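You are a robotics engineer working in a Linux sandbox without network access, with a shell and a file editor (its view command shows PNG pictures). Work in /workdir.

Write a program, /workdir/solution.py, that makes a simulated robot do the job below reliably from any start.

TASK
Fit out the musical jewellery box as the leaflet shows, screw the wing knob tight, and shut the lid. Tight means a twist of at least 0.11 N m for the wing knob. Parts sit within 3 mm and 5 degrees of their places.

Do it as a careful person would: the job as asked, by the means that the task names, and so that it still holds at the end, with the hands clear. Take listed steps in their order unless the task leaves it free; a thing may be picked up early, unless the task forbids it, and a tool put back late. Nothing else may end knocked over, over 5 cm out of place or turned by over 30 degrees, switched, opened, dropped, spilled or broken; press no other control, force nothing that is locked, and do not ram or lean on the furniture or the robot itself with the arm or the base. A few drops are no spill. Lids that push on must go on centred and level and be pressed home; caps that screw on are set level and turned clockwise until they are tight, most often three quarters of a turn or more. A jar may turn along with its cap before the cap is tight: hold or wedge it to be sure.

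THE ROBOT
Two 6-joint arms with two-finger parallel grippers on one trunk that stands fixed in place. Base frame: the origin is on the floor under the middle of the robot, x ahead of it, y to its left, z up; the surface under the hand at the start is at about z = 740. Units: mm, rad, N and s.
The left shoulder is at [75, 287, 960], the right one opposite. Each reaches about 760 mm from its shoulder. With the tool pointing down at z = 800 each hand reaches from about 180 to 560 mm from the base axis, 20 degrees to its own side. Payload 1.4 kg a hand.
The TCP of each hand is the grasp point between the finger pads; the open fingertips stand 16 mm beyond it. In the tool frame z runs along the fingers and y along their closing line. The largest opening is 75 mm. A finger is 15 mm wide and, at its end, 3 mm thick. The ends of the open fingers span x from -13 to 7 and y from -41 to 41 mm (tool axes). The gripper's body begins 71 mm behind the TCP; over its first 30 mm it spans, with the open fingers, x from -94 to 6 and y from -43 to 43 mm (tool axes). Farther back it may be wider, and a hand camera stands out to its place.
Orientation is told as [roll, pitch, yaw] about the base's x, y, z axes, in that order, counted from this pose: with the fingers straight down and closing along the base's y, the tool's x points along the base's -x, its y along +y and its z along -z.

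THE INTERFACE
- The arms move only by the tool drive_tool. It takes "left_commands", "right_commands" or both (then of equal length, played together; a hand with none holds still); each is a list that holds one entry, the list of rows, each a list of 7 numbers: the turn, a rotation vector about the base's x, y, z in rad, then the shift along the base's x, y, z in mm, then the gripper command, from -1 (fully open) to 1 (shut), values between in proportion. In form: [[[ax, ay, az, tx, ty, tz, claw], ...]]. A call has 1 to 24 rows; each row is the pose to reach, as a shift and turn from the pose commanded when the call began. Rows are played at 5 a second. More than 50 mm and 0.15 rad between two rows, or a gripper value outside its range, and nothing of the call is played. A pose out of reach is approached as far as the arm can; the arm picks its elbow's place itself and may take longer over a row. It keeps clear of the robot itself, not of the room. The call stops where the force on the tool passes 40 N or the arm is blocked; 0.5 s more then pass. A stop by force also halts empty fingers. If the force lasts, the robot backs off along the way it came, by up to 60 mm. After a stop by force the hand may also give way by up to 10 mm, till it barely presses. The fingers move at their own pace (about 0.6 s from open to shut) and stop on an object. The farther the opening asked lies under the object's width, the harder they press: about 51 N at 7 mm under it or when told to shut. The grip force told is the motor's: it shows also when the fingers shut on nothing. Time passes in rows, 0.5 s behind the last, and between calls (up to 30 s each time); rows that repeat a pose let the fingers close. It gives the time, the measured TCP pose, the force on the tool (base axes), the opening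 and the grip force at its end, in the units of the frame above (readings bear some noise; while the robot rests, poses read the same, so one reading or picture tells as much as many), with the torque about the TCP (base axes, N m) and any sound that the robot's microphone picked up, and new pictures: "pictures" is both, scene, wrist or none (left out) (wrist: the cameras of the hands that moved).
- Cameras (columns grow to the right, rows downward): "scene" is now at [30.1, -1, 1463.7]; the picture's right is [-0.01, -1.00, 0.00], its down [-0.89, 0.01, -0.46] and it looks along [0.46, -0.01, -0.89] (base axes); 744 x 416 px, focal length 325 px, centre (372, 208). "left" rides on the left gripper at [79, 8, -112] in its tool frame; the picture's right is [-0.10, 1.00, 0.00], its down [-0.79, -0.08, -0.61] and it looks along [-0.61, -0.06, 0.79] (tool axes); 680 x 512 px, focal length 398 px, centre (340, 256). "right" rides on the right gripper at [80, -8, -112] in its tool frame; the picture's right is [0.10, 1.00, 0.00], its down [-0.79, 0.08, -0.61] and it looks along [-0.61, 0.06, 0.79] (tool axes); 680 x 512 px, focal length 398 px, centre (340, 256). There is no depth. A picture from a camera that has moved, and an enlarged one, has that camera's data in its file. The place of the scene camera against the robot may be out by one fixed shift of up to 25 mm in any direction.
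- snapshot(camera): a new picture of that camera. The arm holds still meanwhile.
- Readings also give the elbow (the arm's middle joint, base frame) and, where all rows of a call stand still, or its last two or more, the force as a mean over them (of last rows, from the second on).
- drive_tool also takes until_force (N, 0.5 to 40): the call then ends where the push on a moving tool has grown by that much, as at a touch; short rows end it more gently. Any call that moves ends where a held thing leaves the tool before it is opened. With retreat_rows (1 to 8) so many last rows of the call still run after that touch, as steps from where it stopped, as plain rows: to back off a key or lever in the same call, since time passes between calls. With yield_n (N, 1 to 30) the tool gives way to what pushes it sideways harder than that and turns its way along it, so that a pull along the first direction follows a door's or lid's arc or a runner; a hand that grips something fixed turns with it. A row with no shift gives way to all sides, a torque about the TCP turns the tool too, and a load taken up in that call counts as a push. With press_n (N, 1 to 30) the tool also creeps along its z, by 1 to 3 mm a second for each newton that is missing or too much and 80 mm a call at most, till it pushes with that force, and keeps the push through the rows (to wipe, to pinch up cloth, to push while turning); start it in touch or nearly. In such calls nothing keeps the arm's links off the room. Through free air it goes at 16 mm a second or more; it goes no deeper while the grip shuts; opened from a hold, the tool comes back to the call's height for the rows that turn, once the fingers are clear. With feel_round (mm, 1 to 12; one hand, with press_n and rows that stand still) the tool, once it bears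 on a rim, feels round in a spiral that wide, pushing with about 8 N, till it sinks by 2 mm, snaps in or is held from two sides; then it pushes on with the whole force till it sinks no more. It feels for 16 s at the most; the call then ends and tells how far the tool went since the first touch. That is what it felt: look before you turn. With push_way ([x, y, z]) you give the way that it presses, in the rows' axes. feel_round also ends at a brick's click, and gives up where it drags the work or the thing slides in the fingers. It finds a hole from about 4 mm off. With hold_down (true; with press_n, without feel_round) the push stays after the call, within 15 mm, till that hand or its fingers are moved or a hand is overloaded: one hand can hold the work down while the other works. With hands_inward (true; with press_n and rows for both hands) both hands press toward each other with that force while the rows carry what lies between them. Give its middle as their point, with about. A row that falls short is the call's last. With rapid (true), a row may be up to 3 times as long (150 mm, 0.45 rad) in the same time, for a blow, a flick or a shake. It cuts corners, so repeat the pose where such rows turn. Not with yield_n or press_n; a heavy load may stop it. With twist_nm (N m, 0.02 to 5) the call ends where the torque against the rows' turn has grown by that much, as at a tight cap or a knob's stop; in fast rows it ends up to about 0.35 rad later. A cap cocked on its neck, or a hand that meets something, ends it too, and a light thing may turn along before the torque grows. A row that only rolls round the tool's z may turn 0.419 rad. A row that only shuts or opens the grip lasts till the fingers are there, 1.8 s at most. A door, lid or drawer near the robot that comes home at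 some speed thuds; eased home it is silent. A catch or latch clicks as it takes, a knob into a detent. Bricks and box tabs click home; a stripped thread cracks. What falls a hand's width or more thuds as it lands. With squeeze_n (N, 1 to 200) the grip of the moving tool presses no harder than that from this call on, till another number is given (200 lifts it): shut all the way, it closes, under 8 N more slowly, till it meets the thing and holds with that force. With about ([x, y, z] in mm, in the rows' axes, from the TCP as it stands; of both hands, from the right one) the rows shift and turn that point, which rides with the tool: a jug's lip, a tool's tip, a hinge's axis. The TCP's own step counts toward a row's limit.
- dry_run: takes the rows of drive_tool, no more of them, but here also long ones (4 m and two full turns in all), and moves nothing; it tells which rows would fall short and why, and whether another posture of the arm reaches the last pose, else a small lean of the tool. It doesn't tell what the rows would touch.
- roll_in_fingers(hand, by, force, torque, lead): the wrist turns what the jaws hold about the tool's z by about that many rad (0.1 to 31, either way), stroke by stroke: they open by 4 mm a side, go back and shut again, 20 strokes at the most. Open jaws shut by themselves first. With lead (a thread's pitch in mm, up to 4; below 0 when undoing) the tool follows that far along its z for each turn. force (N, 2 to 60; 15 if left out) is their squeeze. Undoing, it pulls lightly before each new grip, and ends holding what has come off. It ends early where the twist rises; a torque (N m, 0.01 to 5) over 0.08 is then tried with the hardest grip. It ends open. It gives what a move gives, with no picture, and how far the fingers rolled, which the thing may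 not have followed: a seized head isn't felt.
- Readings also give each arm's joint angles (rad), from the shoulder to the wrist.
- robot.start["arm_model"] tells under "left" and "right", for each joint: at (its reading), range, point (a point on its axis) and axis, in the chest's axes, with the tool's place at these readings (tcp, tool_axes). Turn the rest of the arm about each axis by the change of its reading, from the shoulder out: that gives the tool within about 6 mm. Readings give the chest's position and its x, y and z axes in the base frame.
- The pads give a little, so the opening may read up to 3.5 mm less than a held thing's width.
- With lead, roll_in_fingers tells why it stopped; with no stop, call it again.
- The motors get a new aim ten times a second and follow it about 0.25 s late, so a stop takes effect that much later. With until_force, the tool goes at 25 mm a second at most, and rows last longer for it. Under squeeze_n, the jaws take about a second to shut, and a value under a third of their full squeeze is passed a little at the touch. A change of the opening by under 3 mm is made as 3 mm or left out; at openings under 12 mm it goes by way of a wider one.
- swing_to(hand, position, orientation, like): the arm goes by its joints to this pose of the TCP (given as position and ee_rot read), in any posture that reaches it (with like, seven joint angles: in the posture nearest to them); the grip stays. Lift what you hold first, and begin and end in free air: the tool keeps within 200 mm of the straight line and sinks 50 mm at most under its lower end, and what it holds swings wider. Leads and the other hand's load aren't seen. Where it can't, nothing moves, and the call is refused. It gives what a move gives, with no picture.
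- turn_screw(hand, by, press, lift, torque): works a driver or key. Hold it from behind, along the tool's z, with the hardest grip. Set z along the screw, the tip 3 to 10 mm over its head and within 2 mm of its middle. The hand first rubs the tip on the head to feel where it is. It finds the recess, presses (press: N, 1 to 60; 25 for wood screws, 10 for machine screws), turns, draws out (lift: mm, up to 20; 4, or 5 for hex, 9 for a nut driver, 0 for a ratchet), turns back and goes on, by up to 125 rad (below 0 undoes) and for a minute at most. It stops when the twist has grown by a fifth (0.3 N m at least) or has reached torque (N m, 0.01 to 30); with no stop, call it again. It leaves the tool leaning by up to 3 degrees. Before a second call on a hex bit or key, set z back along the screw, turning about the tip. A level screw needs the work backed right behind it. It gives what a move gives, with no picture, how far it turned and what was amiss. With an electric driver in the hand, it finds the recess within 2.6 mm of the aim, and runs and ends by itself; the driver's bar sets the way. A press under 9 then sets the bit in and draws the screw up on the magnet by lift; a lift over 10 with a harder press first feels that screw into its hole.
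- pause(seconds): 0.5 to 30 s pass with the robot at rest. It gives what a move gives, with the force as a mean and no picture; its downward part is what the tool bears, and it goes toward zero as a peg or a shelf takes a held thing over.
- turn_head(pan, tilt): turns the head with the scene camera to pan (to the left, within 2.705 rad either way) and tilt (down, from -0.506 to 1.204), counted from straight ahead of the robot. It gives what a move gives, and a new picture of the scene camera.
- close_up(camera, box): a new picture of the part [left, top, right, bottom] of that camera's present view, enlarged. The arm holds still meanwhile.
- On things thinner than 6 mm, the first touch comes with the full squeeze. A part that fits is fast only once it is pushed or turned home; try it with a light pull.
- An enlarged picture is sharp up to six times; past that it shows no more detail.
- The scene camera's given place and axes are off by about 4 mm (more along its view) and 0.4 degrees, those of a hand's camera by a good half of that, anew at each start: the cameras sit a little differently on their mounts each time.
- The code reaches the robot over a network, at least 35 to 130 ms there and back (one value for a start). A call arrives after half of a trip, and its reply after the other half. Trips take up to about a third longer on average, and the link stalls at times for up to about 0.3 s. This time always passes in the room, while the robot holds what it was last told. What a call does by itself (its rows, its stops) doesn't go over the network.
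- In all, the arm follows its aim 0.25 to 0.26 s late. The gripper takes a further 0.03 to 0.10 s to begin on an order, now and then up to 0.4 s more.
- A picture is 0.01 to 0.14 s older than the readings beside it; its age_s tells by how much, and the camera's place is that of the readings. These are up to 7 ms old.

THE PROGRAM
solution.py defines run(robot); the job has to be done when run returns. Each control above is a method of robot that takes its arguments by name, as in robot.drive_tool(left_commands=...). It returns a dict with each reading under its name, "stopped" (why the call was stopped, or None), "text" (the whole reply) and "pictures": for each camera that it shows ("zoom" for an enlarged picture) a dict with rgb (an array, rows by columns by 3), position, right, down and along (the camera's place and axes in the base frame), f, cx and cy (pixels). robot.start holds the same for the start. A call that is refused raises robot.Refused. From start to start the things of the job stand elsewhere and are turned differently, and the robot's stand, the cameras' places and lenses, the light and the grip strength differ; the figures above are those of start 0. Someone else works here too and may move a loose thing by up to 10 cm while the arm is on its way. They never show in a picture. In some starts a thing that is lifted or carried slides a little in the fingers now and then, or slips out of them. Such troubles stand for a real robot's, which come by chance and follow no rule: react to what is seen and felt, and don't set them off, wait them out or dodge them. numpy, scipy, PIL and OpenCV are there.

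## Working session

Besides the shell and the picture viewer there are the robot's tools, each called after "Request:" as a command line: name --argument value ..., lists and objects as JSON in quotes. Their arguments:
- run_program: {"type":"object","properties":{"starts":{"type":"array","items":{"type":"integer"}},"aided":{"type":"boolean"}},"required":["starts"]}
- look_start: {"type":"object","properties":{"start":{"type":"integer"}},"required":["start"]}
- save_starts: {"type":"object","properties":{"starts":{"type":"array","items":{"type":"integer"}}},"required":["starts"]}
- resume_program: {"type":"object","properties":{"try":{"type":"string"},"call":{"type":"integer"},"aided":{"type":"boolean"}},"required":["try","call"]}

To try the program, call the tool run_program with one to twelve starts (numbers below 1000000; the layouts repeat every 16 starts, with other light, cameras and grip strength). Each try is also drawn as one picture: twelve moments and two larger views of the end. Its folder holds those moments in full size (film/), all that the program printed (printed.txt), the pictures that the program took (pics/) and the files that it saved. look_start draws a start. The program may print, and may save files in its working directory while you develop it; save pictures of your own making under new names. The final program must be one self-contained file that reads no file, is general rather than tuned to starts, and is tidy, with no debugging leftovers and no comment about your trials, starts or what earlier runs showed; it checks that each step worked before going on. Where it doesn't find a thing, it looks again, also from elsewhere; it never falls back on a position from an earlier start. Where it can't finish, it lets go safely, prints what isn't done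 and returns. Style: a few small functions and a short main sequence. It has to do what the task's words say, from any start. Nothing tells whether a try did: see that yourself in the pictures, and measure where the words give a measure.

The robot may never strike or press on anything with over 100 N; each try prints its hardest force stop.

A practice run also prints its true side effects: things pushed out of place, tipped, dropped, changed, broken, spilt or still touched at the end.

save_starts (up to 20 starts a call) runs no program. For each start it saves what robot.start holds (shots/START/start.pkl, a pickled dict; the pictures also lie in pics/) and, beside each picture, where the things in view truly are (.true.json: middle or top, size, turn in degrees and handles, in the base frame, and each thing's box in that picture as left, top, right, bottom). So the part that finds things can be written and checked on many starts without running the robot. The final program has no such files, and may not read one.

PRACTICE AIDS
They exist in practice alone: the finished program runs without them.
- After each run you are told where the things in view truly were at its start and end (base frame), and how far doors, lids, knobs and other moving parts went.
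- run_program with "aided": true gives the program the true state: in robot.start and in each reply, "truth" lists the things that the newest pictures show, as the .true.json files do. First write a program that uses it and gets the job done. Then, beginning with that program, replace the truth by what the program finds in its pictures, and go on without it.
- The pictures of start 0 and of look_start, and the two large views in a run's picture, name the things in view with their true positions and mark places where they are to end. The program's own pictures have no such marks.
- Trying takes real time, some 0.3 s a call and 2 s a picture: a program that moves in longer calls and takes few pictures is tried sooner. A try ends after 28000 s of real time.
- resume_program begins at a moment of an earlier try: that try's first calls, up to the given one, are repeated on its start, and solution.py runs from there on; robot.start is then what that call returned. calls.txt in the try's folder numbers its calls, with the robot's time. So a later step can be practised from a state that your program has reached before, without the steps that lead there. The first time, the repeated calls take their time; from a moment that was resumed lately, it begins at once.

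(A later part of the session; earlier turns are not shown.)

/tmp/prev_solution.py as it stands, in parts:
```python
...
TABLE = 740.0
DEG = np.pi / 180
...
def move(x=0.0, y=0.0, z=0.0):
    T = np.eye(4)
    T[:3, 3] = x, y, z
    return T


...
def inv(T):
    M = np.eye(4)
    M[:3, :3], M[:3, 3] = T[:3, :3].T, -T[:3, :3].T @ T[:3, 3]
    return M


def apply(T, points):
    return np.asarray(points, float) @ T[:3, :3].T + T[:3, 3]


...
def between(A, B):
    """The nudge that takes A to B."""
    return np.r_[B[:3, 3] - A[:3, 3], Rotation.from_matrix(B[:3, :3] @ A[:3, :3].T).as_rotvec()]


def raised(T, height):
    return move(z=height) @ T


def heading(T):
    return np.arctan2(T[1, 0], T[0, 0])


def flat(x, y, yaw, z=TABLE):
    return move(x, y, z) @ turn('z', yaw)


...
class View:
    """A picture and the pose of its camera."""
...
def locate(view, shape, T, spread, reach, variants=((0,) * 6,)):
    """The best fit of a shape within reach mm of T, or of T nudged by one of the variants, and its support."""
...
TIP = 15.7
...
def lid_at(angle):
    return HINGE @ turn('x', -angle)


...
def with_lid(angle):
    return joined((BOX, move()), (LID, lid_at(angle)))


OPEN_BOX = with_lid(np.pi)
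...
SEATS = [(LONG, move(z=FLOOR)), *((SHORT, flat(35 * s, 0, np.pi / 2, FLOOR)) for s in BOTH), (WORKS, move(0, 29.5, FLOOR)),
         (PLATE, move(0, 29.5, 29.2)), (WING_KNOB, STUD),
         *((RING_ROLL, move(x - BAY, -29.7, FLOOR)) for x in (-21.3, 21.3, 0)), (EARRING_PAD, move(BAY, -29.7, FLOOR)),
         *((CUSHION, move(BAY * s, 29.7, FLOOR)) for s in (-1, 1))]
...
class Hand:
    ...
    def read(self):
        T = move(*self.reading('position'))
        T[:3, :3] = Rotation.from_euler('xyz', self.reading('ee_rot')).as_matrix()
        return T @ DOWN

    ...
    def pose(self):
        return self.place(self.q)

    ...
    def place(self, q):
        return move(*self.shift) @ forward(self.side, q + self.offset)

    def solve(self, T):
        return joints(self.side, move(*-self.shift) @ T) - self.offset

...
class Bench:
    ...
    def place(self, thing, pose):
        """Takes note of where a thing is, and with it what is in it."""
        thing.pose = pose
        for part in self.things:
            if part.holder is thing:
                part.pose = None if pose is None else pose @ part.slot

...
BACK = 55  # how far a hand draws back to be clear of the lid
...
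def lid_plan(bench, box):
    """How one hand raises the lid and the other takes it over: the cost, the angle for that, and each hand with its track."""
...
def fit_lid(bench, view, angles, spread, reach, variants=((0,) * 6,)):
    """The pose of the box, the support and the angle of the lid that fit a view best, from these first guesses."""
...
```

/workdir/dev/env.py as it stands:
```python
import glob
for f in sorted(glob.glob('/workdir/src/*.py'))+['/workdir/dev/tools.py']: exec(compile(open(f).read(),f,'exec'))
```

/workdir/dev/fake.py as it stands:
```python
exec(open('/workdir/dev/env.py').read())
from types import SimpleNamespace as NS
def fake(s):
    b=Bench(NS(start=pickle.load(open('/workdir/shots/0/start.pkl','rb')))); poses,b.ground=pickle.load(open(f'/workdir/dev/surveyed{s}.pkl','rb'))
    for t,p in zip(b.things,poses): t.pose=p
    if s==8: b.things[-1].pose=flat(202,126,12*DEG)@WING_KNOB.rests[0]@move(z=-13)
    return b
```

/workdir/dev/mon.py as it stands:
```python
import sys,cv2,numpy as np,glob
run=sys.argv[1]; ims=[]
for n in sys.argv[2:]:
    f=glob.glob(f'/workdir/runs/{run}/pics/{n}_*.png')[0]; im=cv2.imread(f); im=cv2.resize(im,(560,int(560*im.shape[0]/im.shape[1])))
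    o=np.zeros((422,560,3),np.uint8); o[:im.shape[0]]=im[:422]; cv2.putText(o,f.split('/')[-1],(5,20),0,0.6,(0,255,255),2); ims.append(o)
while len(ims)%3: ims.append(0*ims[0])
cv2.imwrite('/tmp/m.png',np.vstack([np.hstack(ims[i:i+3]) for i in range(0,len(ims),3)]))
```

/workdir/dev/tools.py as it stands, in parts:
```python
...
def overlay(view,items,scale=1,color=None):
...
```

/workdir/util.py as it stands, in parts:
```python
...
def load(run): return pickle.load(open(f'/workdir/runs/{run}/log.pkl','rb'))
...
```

View /tmp/m.png

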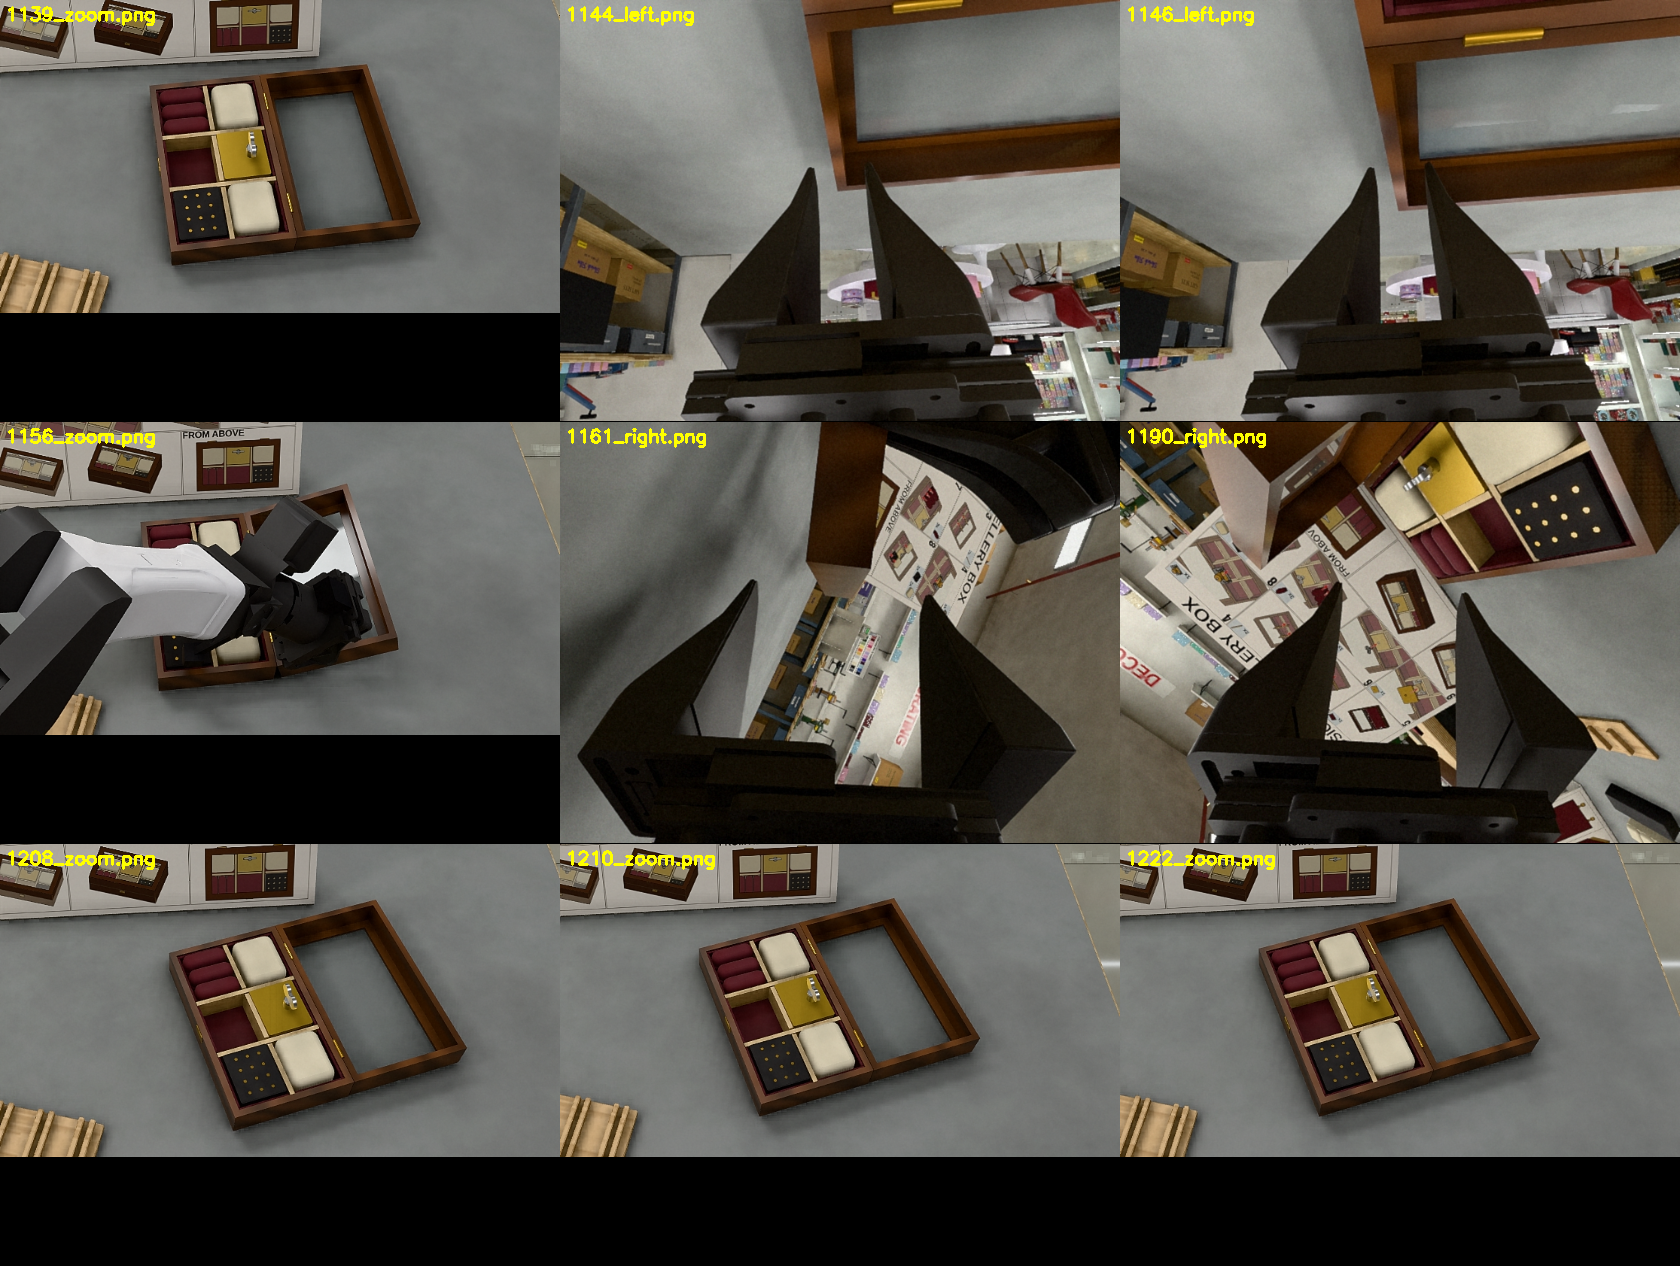

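```bash
cd /workdir; ls runs/061_start189/pics | grep -v zoom | grep png | sort -n | tail -75 | tr '\n' ' '; cat src/e_arm.py; sed -n 110,248p src/f_hand.py
```

```text
1171_right.png 1173_right.png 1175_right.png 1186_right.png 1188_right.png 1191_scene.png 1204_left.png 1210_right.png 1213_scene.png 1226_left.png 1232_right.png 1236_left.png 1238_left.png 1241_left.png 1243_left.png 1245_left.png 1250_right.png 1252_right.png 1254_right.png 1258_scene.png 1271_left.png 1277_right.png 1280_scene.png 1293_left.png 1299_right.png 1303_left.png 1305_left.png 1308_left.png 1310_left.png 1312_left.png 1317_right.png 1319_right.png 1321_right.png 1325_scene.png 1338_left.png 1344_right.png 1347_scene.png 1360_left.png 1366_right.png 1370_left.png 1372_left.png 1375_left.png 1377_left.png 1379_left.png 1384_right.png 1386_right.png 1388_right.png 1392_scene.png 1405_left.png 1411_right.png 1414_scene.png 1427_left.png 1433_right.png 1437_left.png 1439_left.png 1442_left.png 1444_left.png 1446_left.png 1451_right.png 1453_right.png 1455_right.png 1459_scene.png 1472_left.png 1478_right.png 1481_scene.png 1494_left.png 1500_right.png 1504_left.png 1506_left.png 1509_left.png 1511_left.png 1513_left.png 1518_right.png 1520_right.png 1522_right.png 

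# ---------------------------------------------------------------- the arms

SIDE = {'left': -1, 'right': 1}
LOW = np.array([-2.58, -1.53, 0.42, -1.535, 0.035, -2.059])
HIGH = np.array([3.01, 2.05, 3.05, 1.535, 3.106, 2.059])
STRETCHED = np.cos(LOW[2] - np.arctan2(60, 245))  # the cosine of the elbow's least bend
SLACK = np.array([0.0065, 0.018, 0.019, 0.015, 0.013, 0.014])  # rad by which friction holds a joint back
JOLT = np.array([0.003, 0.038, 0.022, 0.022, 0.016, 0.016])  # rad that a short jerk needs to stir a joint
YIELD = np.array([0.12, 0.6, 0.55, 0.55, 0.35, 0.45])  # the share of the rest of the jerk that the joint then moves
STIFFNESS = np.array([80e3, 80e3, 80e3, 10e3, 10e3, 10e3])  # N mm to the rad
WRIST_TO_TCP = move(44, 0, 166.25)


def links(side, q):
    """The frames of the elbow, the forearm's end, the wrist and the tool."""
    s = SIDE[side]
    elbow = move(60, -300 * s, 960) @ turn('z', s * q[0]) @ move(20) @ turn('y', q[1]) @ move(z=264) @ turn('y', q[2])
    forearm = elbow @ move(-60, 0, 245)
    wrist = forearm @ turn('y', q[3]) @ move(z=74) @ turn('x', s * (q[4] - np.pi / 2)) @ turn('z', s * q[5])
    return elbow, forearm, wrist, wrist @ WRIST_TO_TCP


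def forward(side, q):
    return links(side, q)[-1]


def wrist_angles(side, swing, T):
    """The pitch of the whole arm and the last two joint angles that give the tool the orientation of T."""
    s, B = SIDE[side], turn('z', -swing) @ T
    return (np.arctan2(B[0, 2], B[2, 2]) % (2 * np.pi), np.pi / 2 - s * np.arcsin(np.clip(B[1, 2], -1, 1)),
            s * np.arctan2(B[1, 0], B[1, 1]))


def joints(side, T):
    """The joint angles for a tool pose; out of reach, the elbow comes out below its range."""
    s, forearm = SIDE[side], np.hypot(60, 245)
    wrist = (T @ inv(WRIST_TO_TCP))[:3, 3] - (60, -300 * s, 960)
    swing = np.arctan2(wrist[1], wrist[0])
    pitch, lean, roll = wrist_angles(side, swing, T)
    out, up = np.hypot(*wrist[:2]) - 20 - 74 * np.sin(pitch), wrist[2] - 74 * np.cos(pitch)
    c = (out ** 2 + up ** 2 - 264 ** 2 - forearm ** 2) / (2 * 264 * forearm)
    bend = np.arccos(np.clip(c, -1, STRETCHED))
    shoulder = np.arctan2(out, up) - np.arctan2(forearm * np.sin(bend), 264 + forearm * np.cos(bend))
    elbow = bend + np.arctan2(60, 245)
    return np.array([s * swing, shoulder, elbow - 3 * max(c - STRETCHED, 0), pitch - shoulder - elbow, lean, roll])


def leeway(q):
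    """How far the joints are from their limits; a stretched arm and a wrist that is bent square count as at theirs."""
    return float(min((q - LOW).min(), (HIGH - q).min(), (q[2] - 0.47) / 2.4, (1.45 - abs(q[4] - np.pi / 2)) / 2))


def levers(side, q, point=move()):
    """For each joint, the shift and turn that it gives a point of the tool."""
    return np.array([between(forward(side, q) @ point, forward(side, q + d) @ point) for d in 1e-5 * np.eye(6)]) / 1e-5


def strain(side, q, force):
    """By how much the joints have to be aimed past q for the tool to push with this force."""
    return levers(side, q)[:, :3] @ force / STIFFNESS

    def follow(self, path, press=0.0):
        """Follows a path of joint angles, aiming ahead by what friction holds back, and to press down with so many N."""
        path = np.array(path)
        if (path < LOW - 0.04).any() or (path > HIGH + 0.04).any():
            raise Trouble(f'the {self.side} hand does not reach there')
        ahead = path[np.minimum(np.arange(len(path)) + 2, len(path) - 1)] - np.vstack([self.q, path[:-1]])
        aims = path + 0.85 * SLACK * np.clip(ahead / 0.002, -1, 1) + [strain(self.side, q, (0, 0, -press)) for q in path]
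        self.play([*aims, aims[-1]])

    def glide(self, T, step=10.0, press=0.0):
        """Goes to T along a straight line, at most step mm a row."""
        start = self.pose
        d = between(start, T)
        n = int(max(norm(d[:3]) / step, norm(d[3:]) / (0.005 * step))) + 1
        self.follow([self.solve(nudge(start, d * (k + 1) / n)) for k in range(n)], press)

    def tap(self, error, point):
        """Moves a point of the tool by a few mm with one jerk, too short for a sticking joint to slip far."""
        q, weights = self.q, np.array([1, 1, 0.7, 45, 45, 80])
        effects = levers(self.side, q, point) * weights
        wanted = np.linalg.solve(effects @ effects.T + np.diag([10, 10, 90, 10, 10, 10]) ** 2, effects @ (error * weights))
        wanted *= min(1, 0.014 / (abs(wanted).max() + 1e-9))
        way = np.sign(wanted) * (abs(wanted) * np.linalg.norm(effects, axis=1) > 0.25)
        side = (way < 0).astype(int), np.arange(6)
        jerk = way * (self.jolt[side] + abs(wanted) / YIELD)
        while norm(between(self.aim, forward(self.side, q + jerk))[:3]) > 47.5 and jerk[1:3].any():
            jerk[1 + (abs(jerk[2]) > 0)] = 0
        self.play([q + jerk, q])
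        self.jolt[side] += 0.55 * abs(np.sign(jerk)) * way * (q + wanted - self.q) / np.maximum(YIELD, 0.3)
        self.jolt = np.clip(self.jolt, JOLT - 0.016, JOLT + 0.014)

    def settle(self, T, within, point=move(z=TIP), over=(0, 0)):
        """Taps a point of the tool to within so many mm of its place at T, or of the shoulder's arc at these heights over it.

        Gives the distance that is left."""
        for count in range(12):
            error, arc = between(self.pose @ point, T @ point), levers(self.side, self.q, point)[1]
            error += arc / arc[2] * np.clip(-error[2], *over)
            if norm(error * (1, 1, 0.4, 15, 15, 60)) < within * (1 + 0.04 * count):
                break
            self.tap(error, point)
        return norm(error[:3])

    def dip(self, depth, point):
        """Lowers the tool by the shoulder alone; the other joints stick, so that it keeps to a known arc."""
        q = self.q
        swing = np.eye(6)[1] * (np.sign(depth) * SLACK[1] - depth / levers(self.side, q, point)[1, 2])
        self.play([q + share * swing for share in (0.4, 0.55, 0.7, 0.85, 1, 1)])

    def peck(self, place, point, over=5):
        """Lowers a point of the tool lightly through a place from over it; gives the height over there at which it comes to rest."""
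        def height():
            return (self.pose @ point - place)[2, 3]

        if height() < over - 1:
            self.dip(height() - over - 3, point)
        self.settle(place @ inv(point), 0.45, point, (over - 1, over + 6))
        before = between(place, self.pose @ point)  # dev
        self.dip(height() + np.clip(-levers(self.side, self.q, point)[1, 2] / 36, 8, 14), point)
        note('peck', before, between(place, self.pose @ point), self.reading('contact_force')[2], self.reading('torque'))
        return height()

    def rise(self, height, back=0):
        """Draws the tool back and up, and in or out as far as the arm needs for that."""
        ways = [move(*apply(turn('z', SIDE[self.side] * self.q[0]), (-inward, 0, share * height))) @ self.pose @ move(z=-share * back)
                for share in (1, 0.6, 0.3, 0) for inward in (0, 15, -15, 35, -35, 70)]
        self.glide(max(ways, key=lambda M: min(leeway(self.solve(M)), 0)), 8)

    def grip(self, gap, squeeze=200):
        """Sets the fingers and waits till they have come to rest."""
        self.claw = float(np.clip(1 - gap / 37.5, -1, 1))
        for _ in range(7):
            before = self.gap
            self.drive([self.aim], squeeze_n=squeeze)
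            if abs(self.gap - gap) < 1.5 or abs(self.gap - before) < 0.4 and self.reading('finger_force') > 0.3 * min(squeeze, 20):
                break

    def slacken(self):
        """Takes the strain off the joints."""
        self.play([self.q])

    def look(self):
        """A view from the camera, posed in the tool frame, with the fingers masked."""
        view = View(self.link.call('snapshot', camera=self.side)['pictures'][self.side])
        view.pose = self.mount
        view.mask = ~ndimage.maximum_filter(view.silhouette(Shape(fingers(self.gap + 3.5) + [RAIL], 50), np.eye(4)), 9)
        return view

    def anchored(self, view):
        """That view posed in the base frame, where the robot's stand may hide things."""
        view.pose, view.blockers = self.pose @ self.mount, [(STAND, move(*self.shift), 3)]
        return view

    def seize(self, thing, hold):
        self.slacken()
        self.grip(0, thing.kind.squeeze)
        note('seize', self.gap, hold.width)
        if not hold.width * (0.6 if thing.kind.squeeze == SOFT else 0.92) - 2.5 < self.gap < hold.width + 4:
            thing.mislay()
            raise Trouble(f'the fingers missed the {thing.kind.name}')
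        self.load, self.held, self.grasped, self.width = thing, inv(hold.askew), inv(hold.grasp), hold.width

    def check_load(self, view):
        """Sees how the load sits in the fingers. A divider's pitch does not show there, nor may bare steel against the table."""
        pitch = 0 if self.load.kind.plank else 0.2
        T, support = locate(view, self.form, self.grasped, (2, 0.5, 1.5, 0.012, 0.012 + 0.14 * pitch, 0.02, 0.6), 6,
                            [np.zeros(6), between(self.grasped, self.held)])
        if support < 0.5:
            slid, better = locate(view, self.form, self.held, (6, 0.5, 5, 0.02, 0.012 + 0.7 * pitch, 0.03, 0.6), 12,
                                  [(0, 0, 0, 0, angle, 0) for angle in {0, -pitch, pitch}])
            note('slid', support, better, between(self.grasped, slid))
            if better > max(support + 0.12, 0.35):
                self.grasped, T, support = slid, slid, better
        note('held', support, between(self.grasped, T))
        if support > (0.42 if self.load.kind.plank else 0.25):
            self.held = T
        elif self.load.kind.colour != 'steel':
            raise Trouble(f'the {self.load.kind.name} has slipped')

    def pivot(self, x, z):
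        """Takes note that the load has turned between the pads as the point x of its foot stopped at the height z.

        Gives how far that point has risen."""
        point = self.held @ move(x)
        lever = self.pose[2, :3] @ np.cross((0, 1, 0), point[:3, 3] - (0, 0, 8))
        angle = (z - (self.pose @ point)[2, 3]) * lever / (lever ** 2 + 45 ** 2)
        self.held, self.grasped = (move(z=8) @ turn('y', angle) @ move(z=-8) @ T for T in (self.held, self.grasped))
        return angle * lever

    def calibrate(self, views):
        """Finds how the camera sits on its mount from views of the open fingers."""
        shape, spread = Shape(fingers(75, FINGER[:3]), 1.5, 170), (3, 3, 3, 0.01, 0.01, 0.01)
        for view in views:
            view.pose, view.mask = self.mount, np.ones_like(view.mask)
            view.blockers = [(Shape([block(-70, 20, -70, 70, -60, -46)], 50), np.eye(4), 0)]
        guesses = [np.eye(4)] + [T for view in views for T in slide_onto(view, shape, np.eye(4), 6, grain=0.6, keep=2)]
        fits = [refine(views, shape, T, spread, (8, 6, 4, 3, 2, 2), np.eye(4)) for T in guesses]
        self.mount = inv(max(fits, key=lambda fit: fit[1])[0]) @ self.mount
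```

View /workdir/runs/061_start189/film.png

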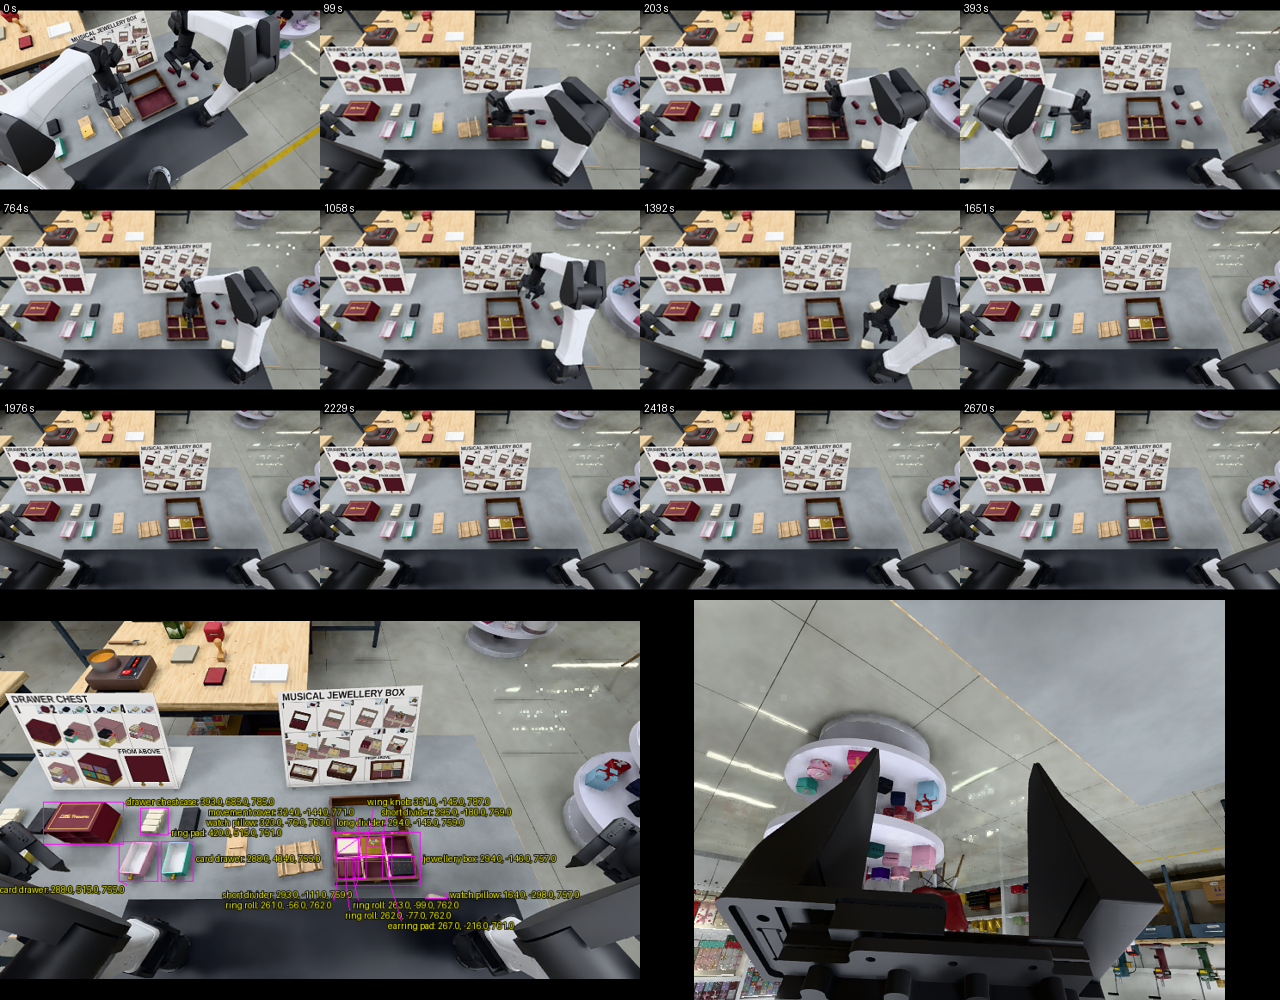

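```bash
cd /workdir; python3 - <<'EOF'
import glob,json,numpy as np
fs=sorted(glob.glob('runs/061_start189/pics/*.json'),key=lambda f:int(f.split('/')[-1].split('_')[0]))
for f in fs:
    n=int(f.split('/')[-1].split('_')[0])
    if 900<n<1195 and 'zoom' not in f:
        d=json.load(open(f)); p=np.array(d['position']); a=np.array(d['along']); print(f.split('/')[-1][:-5],(p+a*(760-p[2])/a[2])[:2].round().astype(int).tolist(),int(p[2]),end=' | ')
EOF
sed -n '860,1130p' runs/061_start189/calls.txt | awk '$4=="turn_head"{printf "%s:%s ", $1, $2}'
```

```text
902_right [258, -84] 877 | 918_right [259, -144] 849 | 932_right [256, -12] 907 | 938_right [232, -351] 953 | 940_right [209, -322] 918 | 943_scene [494, -1] 1470 | 956_left [330, -271] 993 | 962_right [381, -85] 994 | 966_right [499, -448] 933 | 968_right [463, -459] 895 | 976_right [501, -449] 949 | 979_right [381, -65] 942 | 983_right [376, -64] 931 | 989_right [349, -66] 903 | 994_right [378, -69] 948 | 997_scene [494, -1] 1470 | 1010_left [329, -269] 991 | 1016_right [379, -83] 992 | 1018_right [269, -407] 940 | 1021_left [252, 525] 939 | 1023_left [255, 420] 941 | 1026_left [241, 185] 940 | 1028_left [241, 78] 937 | 1030_left [237, -22] 938 | 1036_right [241, 22] 941 | 1038_right [239, -84] 939 | 1040_right [242, -184] 940 | 1044_scene [494, -1] 1470 | 1057_left [328, -266] 992 | 1063_right [374, -88] 991 | 1066_scene [494, -1] 1470 | 1079_left [332, -273] 993 | 1085_right [375, -88] 992 | 1089_left [248, 520] 937 | 1091_left [251, 420] 941 | 1094_left [241, 184] 939 | 1096_left [239, 81] 937 | 1098_left [236, -22] 940 | 1103_right [240, 23] 941 | 1105_right [240, -83] 940 | 1107_right [241, -184] 940 | 1112_scene [494, -1] 1470 | 1125_left [328, -269] 992 | 1131_right [373, -87] 992 | 1134_scene [494, -1] 1470 |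 1147_left [329, -266] 993 | 1153_right [373, -89] 992 | 1157_left [251, 524] 938 | 1159_left [254, 422] 942 | 1162_left [241, 182] 941 | 1164_left [240, 78] 939 | 1166_left [237, -21] 938 | 1171_right [241, 21] 941 | 1173_right [241, -85] 940 | 1175_right [242, -183] 941 | 1186_right [208, -290] 960 | 1188_right [194, -292] 920 | 1191_scene [494, -1] 1470 | 885:1403.4 938:1502.3 984:1608.9 1006:1650.7 1051:1752.0 1073:1794.9 1129:1933.6 
```

```bash
cd /workdir; python3 - <<'EOF'
import glob,json,numpy as np
fs=sorted(glob.glob('runs/061_start189/pics/*.json'),key=lambda f:int(f.split('/')[-1].split('_')[0]))
for f in fs:
    n=int(f.split('/')[-1].split('_')[0])
    if 810<n<903 and 'zoom' not in f:
        d=json.load(open(f)); p=np.array(d['position']); a=np.array(d['along']); print(f.split('/')[-1][:-5],(p+a*(760-p[2])/a[2])[:2].round().astype(int).tolist(),int(p[2]),end=' | ')
EOF
L=$(ls runs/061_start189/pics | grep right.png | sort -n | awk -F_ '$1>835 && $1<900{print $1}' | tail -8); python3 dev/mon.py 061_start189 $L 938 940 1018 1188
```

```text
817_right [255, -49] 900 | 822_right [260, -13] 946 | 826_right [711, -378] 898 | 828_right [608, -388] 853 | 846_right [565, -356] 953 | 850_scene [494, -1] 1470 | 863_left [332, -269] 991 | 869_right [415, -75] 994 | 873_right [598, -368] 918 | 875_right [553, -394] 879 | 885_right [600, -364] 931 | 889_right [260, -122] 929 | 892_right [259, -134] 914 | 900_right [260, -164] 884 | 902_right [258, -84] 877 | 
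```

View /tmp/m.png

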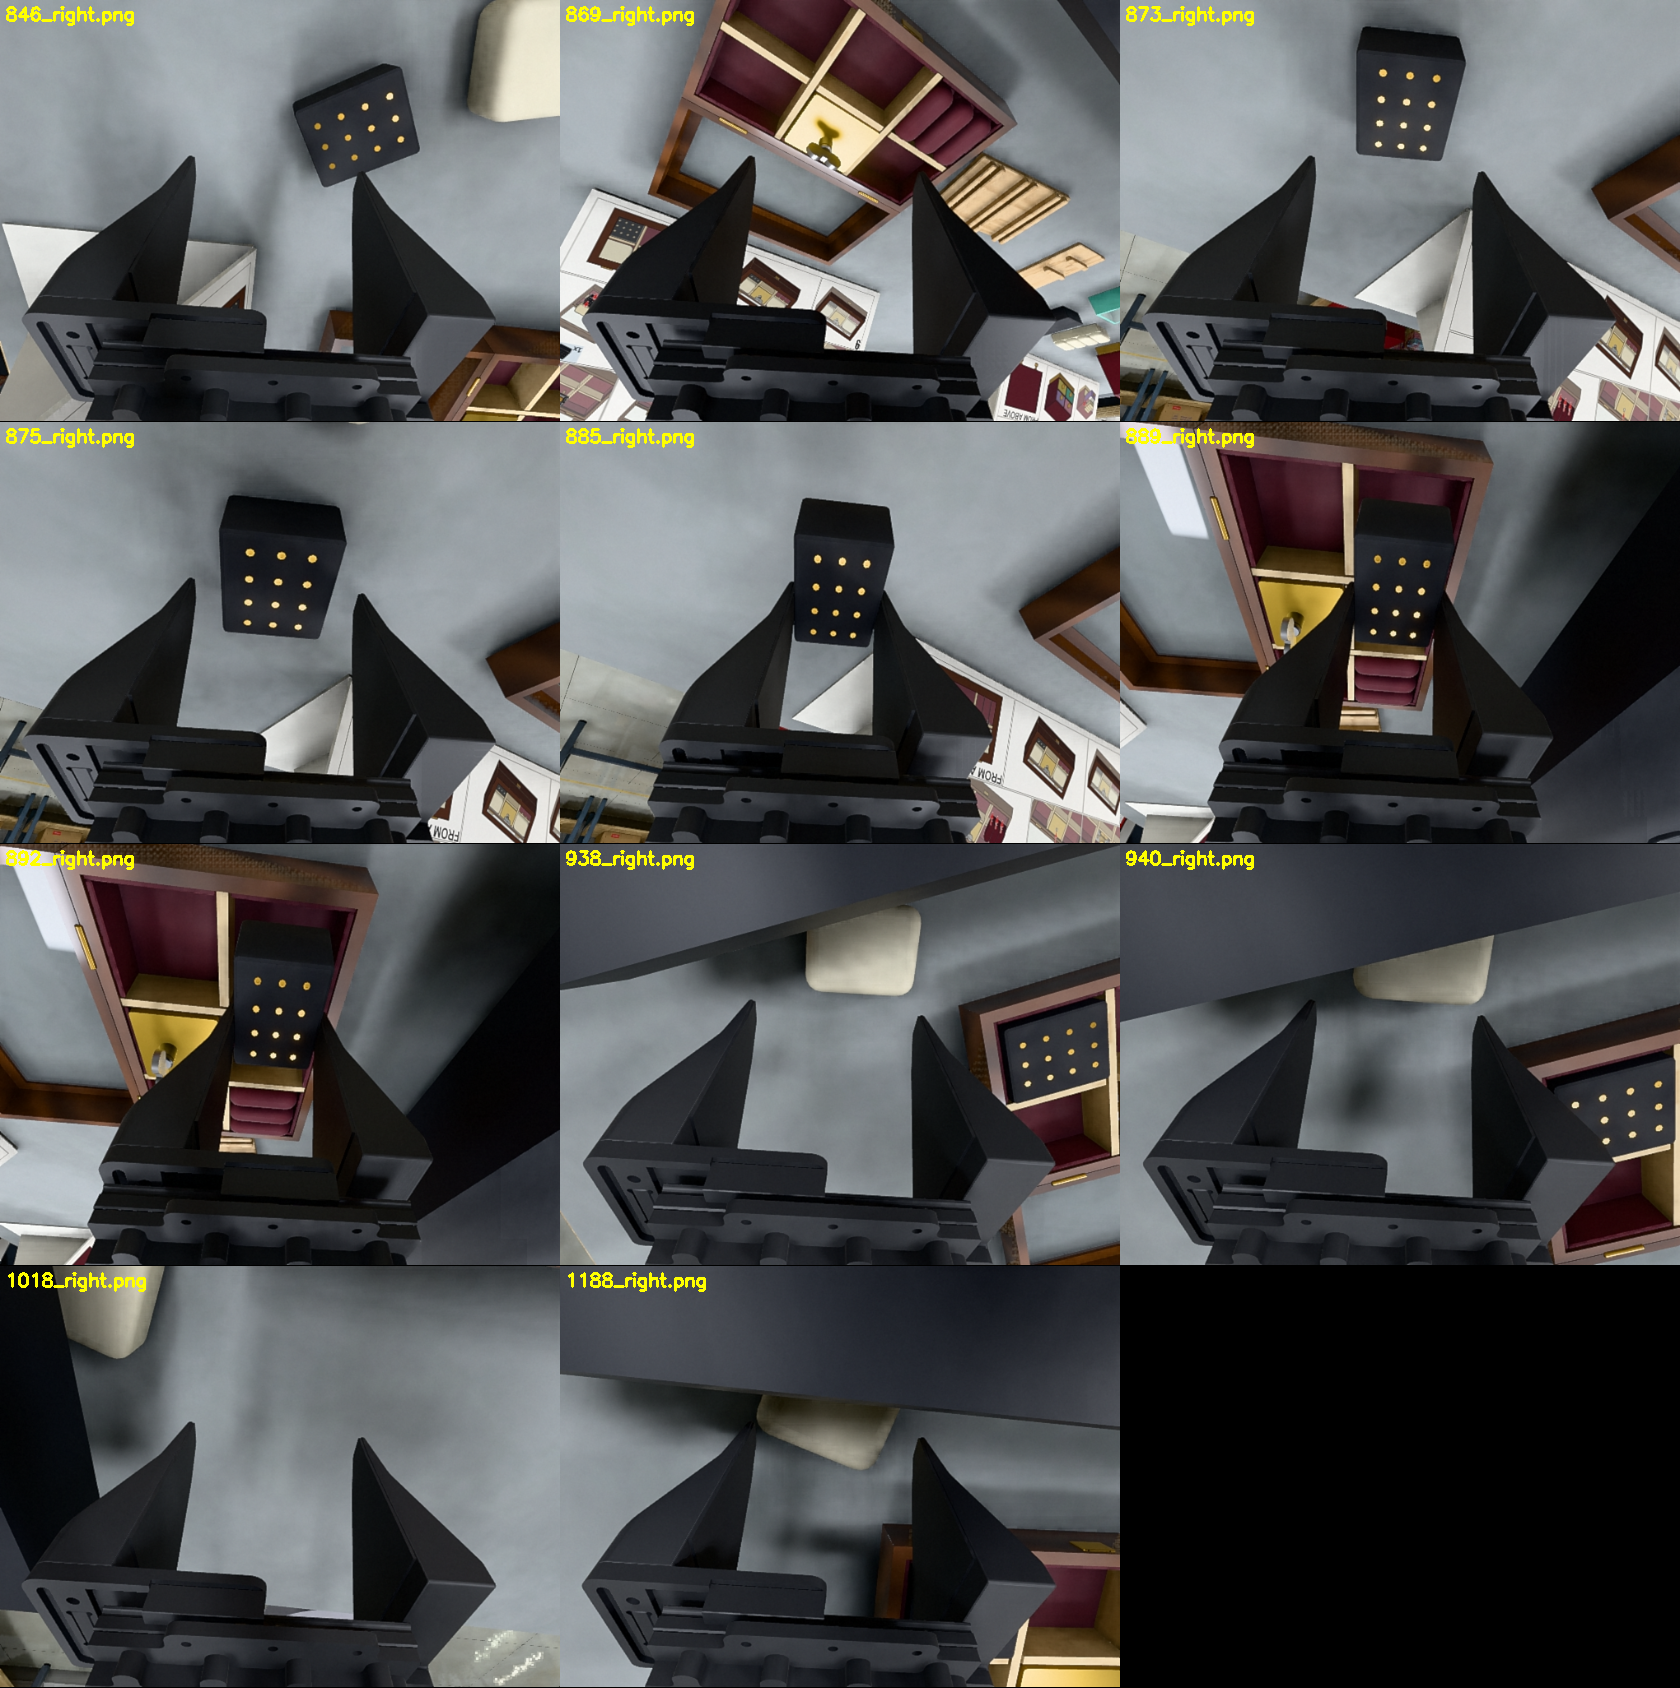

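```bash
cd /workdir; cat > /tmp/l1.py <<'EOF'
exec(open('/workdir/dev/fake.py').read())
import json
def note(*a): pass
def pic(run,n):
    f=glob.glob(f'/workdir/runs/{run}/pics/{n:03d}_*.png')[0]; d=json.load(open(f[:-3]+'json')); d['rgb']=cv2.imread(f)[...,::-1].copy(); return d
run='061_start182'
b=fake(6); print('box',b.box.pose[:2,3],heading(b.box.pose)/DEG)
for kind,seat in SEATS:
    t=next(t for t in b.things if t.kind is kind and t.holder is not b.box); t.holder,t.slot,t.pose=b.box,seat,b.box.pose@seat
ims=[]
def show(v,shape,T): ims.append(cv2.resize(np.array(overlay(v,[(shape,T)])),(680,512)))
v=View(pic(run,1139)); T,s=locate(v,OPEN_BOX,b.box.pose,(20,20,20,.003,.003,.1),35); rise=TABLE-T[2,3]; print(s,T[:3,3],heading(T)/DEG); b.place(b.box,flat(*T[:2,3],heading(T))); B0=b.box.pose
p=lid_plan(b,B0); print(p[0],p[1]/DEG,p[2].side,p[4].side,[c.cell_contents for c in p[5].__closure__],[c.cell_contents for c in p[3].__closure__])
v=View(pic(run,1156)); v.pose=raised(v.pose,rise); T,s,a=fit_lid(b,v,p[1]+np.radians((-8,0,8,16)),(20,20,1,.003,.003,.1),35); print('1156',s,a/DEG,dd(between(B0,T))); show(v,with_lid(a),T)
for n,angs in ((1161,[a]),(1190,np.radians((80,90,100)))):
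    v=View(pic(run,n)); T,s,a2=fit_lid(b,v,angs,(30,30,30,.05,.05,.1),50,[(0,0,0,0,0,y) for y in (-.2,-.1,0,.1,.2)]); print(n,s,a2/DEG,dd(between(B0,T)),'cam on box',(inv(T)@v.pose)[:3,3]); show(v,with_lid(a2),T)
    W=p[5](a if n==1161 else 42*DEG)[0]@move(z=10-BACK if n==1161 else 0)@b.hands[1].mount; print('  planned cam',W[:3,3], 'rot',dd(between(W,inv(T)@v.pose)))
for ang in (140,118,100,85,70,58,42):
    T,g=p[5](ang*DEG); M=inv(lid_at(ang*DEG))@T; print(ang,round(g),'tips on lid',apply(M,[(0,g/2,TIP),(0,-g/2,TIP)]).round().tolist(),M[:3,2].round(2), b.hands[1].solve(B0@T).round(2))
cv2.imwrite('/tmp/m.png',np.hstack(ims)[...,::-1])
EOF
python3 /tmp/l1.py
```

```text
box [501.79 -25.29] -174.66438981452882
0.6931248697065568 [514.13 -38.69 726.98] -172.6849243188725
16.812229641671426 162.0 left right [0, array([-0.09,  0.49]), (96, -118.5), (np.float64(0.9599310885968813), np.float64(0.9599310885968813)), np.float64(2.827433388230814)] [0, (108.5, -55), array([[ 0.  , -1.  ,  0.  ,  0.  ],
       [ 0.87,  0.  , -0.5 ,  0.  ],
       [ 0.5 ,  0.  ,  0.87,  0.  ],
       [ 0.  ,  0.  ,  0.  ,  1.  ]])]
1156 0.5143748859092061 162.99999999999997 [-1.15  0.34 -0.13 -0.11 -0.17 -0.71]
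1161 0.7251922712570752 163.99999999999997 [ 4.39 14.77 -9.83 -1.86  1.08 -2.24] cam on box [279.37 227.62  66.9 ]
  planned cam [278.03 211.7   68.41] rot [ 1.34 15.93 -1.51 -1.85  0.53  0.91]
1190 0.6393045583003499 89.0 [-7.98  9.26  0.27 -0.91 -0.21 -2.18] cam on box [218.36  40.43 197.04]
  planned cam [225.59  32.94 161.99] rot [-7.23  7.48 35.06  7.28 -1.08  3.09]
140 45 tips on lid [[92.0, -116.0, -8.0], [92.0, -116.0, 37.0]] [-0.82  0.57  0.  ] [-0.13  0.42  2.62 -0.97  0.88  0.63]
118 47 tips on lid [[95.0, -118.0, -10.0], [92.0, -116.0, 37.0]] [-0.82  0.57 -0.08] [ 0.08  0.1   2.61 -0.61  1.19  0.4 ]
100 49 tips on lid [[98.0, -120.0, -11.0], [92.0, -115.0, 37.0]] [-0.81  0.57 -0.15] [ 0.31 -0.01  2.53 -0.39  1.48  0.25]
85 51 tips on lid [[100.0, -121.0, -13.0], [91.0, -115.0, 37.0]] [-0.8   0.56 -0.21] [ 0.51  0.01  2.42 -0.24  1.72  0.15]
70 53 tips on lid [[100.0, -121.0, -12.0], [89.0, -113.0, 39.0]] [-0.79  0.55 -0.26] [ 0.67  0.12  2.28 -0.12  1.94  0.06]
58 54 tips on lid [[93.0, -117.0, -7.0], [80.0, -107.0, 44.0]] [-0.78  0.55 -0.31] [ 0.75  0.25  2.16 -0.04  2.07 -0.02]
42 57 tips on lid [[94.0, -117.0, -9.0], [77.0, -105.0, 44.0]] [-0.76  0.53 -0.36] [ 0.87  0.44  1.96  0.11  2.25 -0.08]
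```

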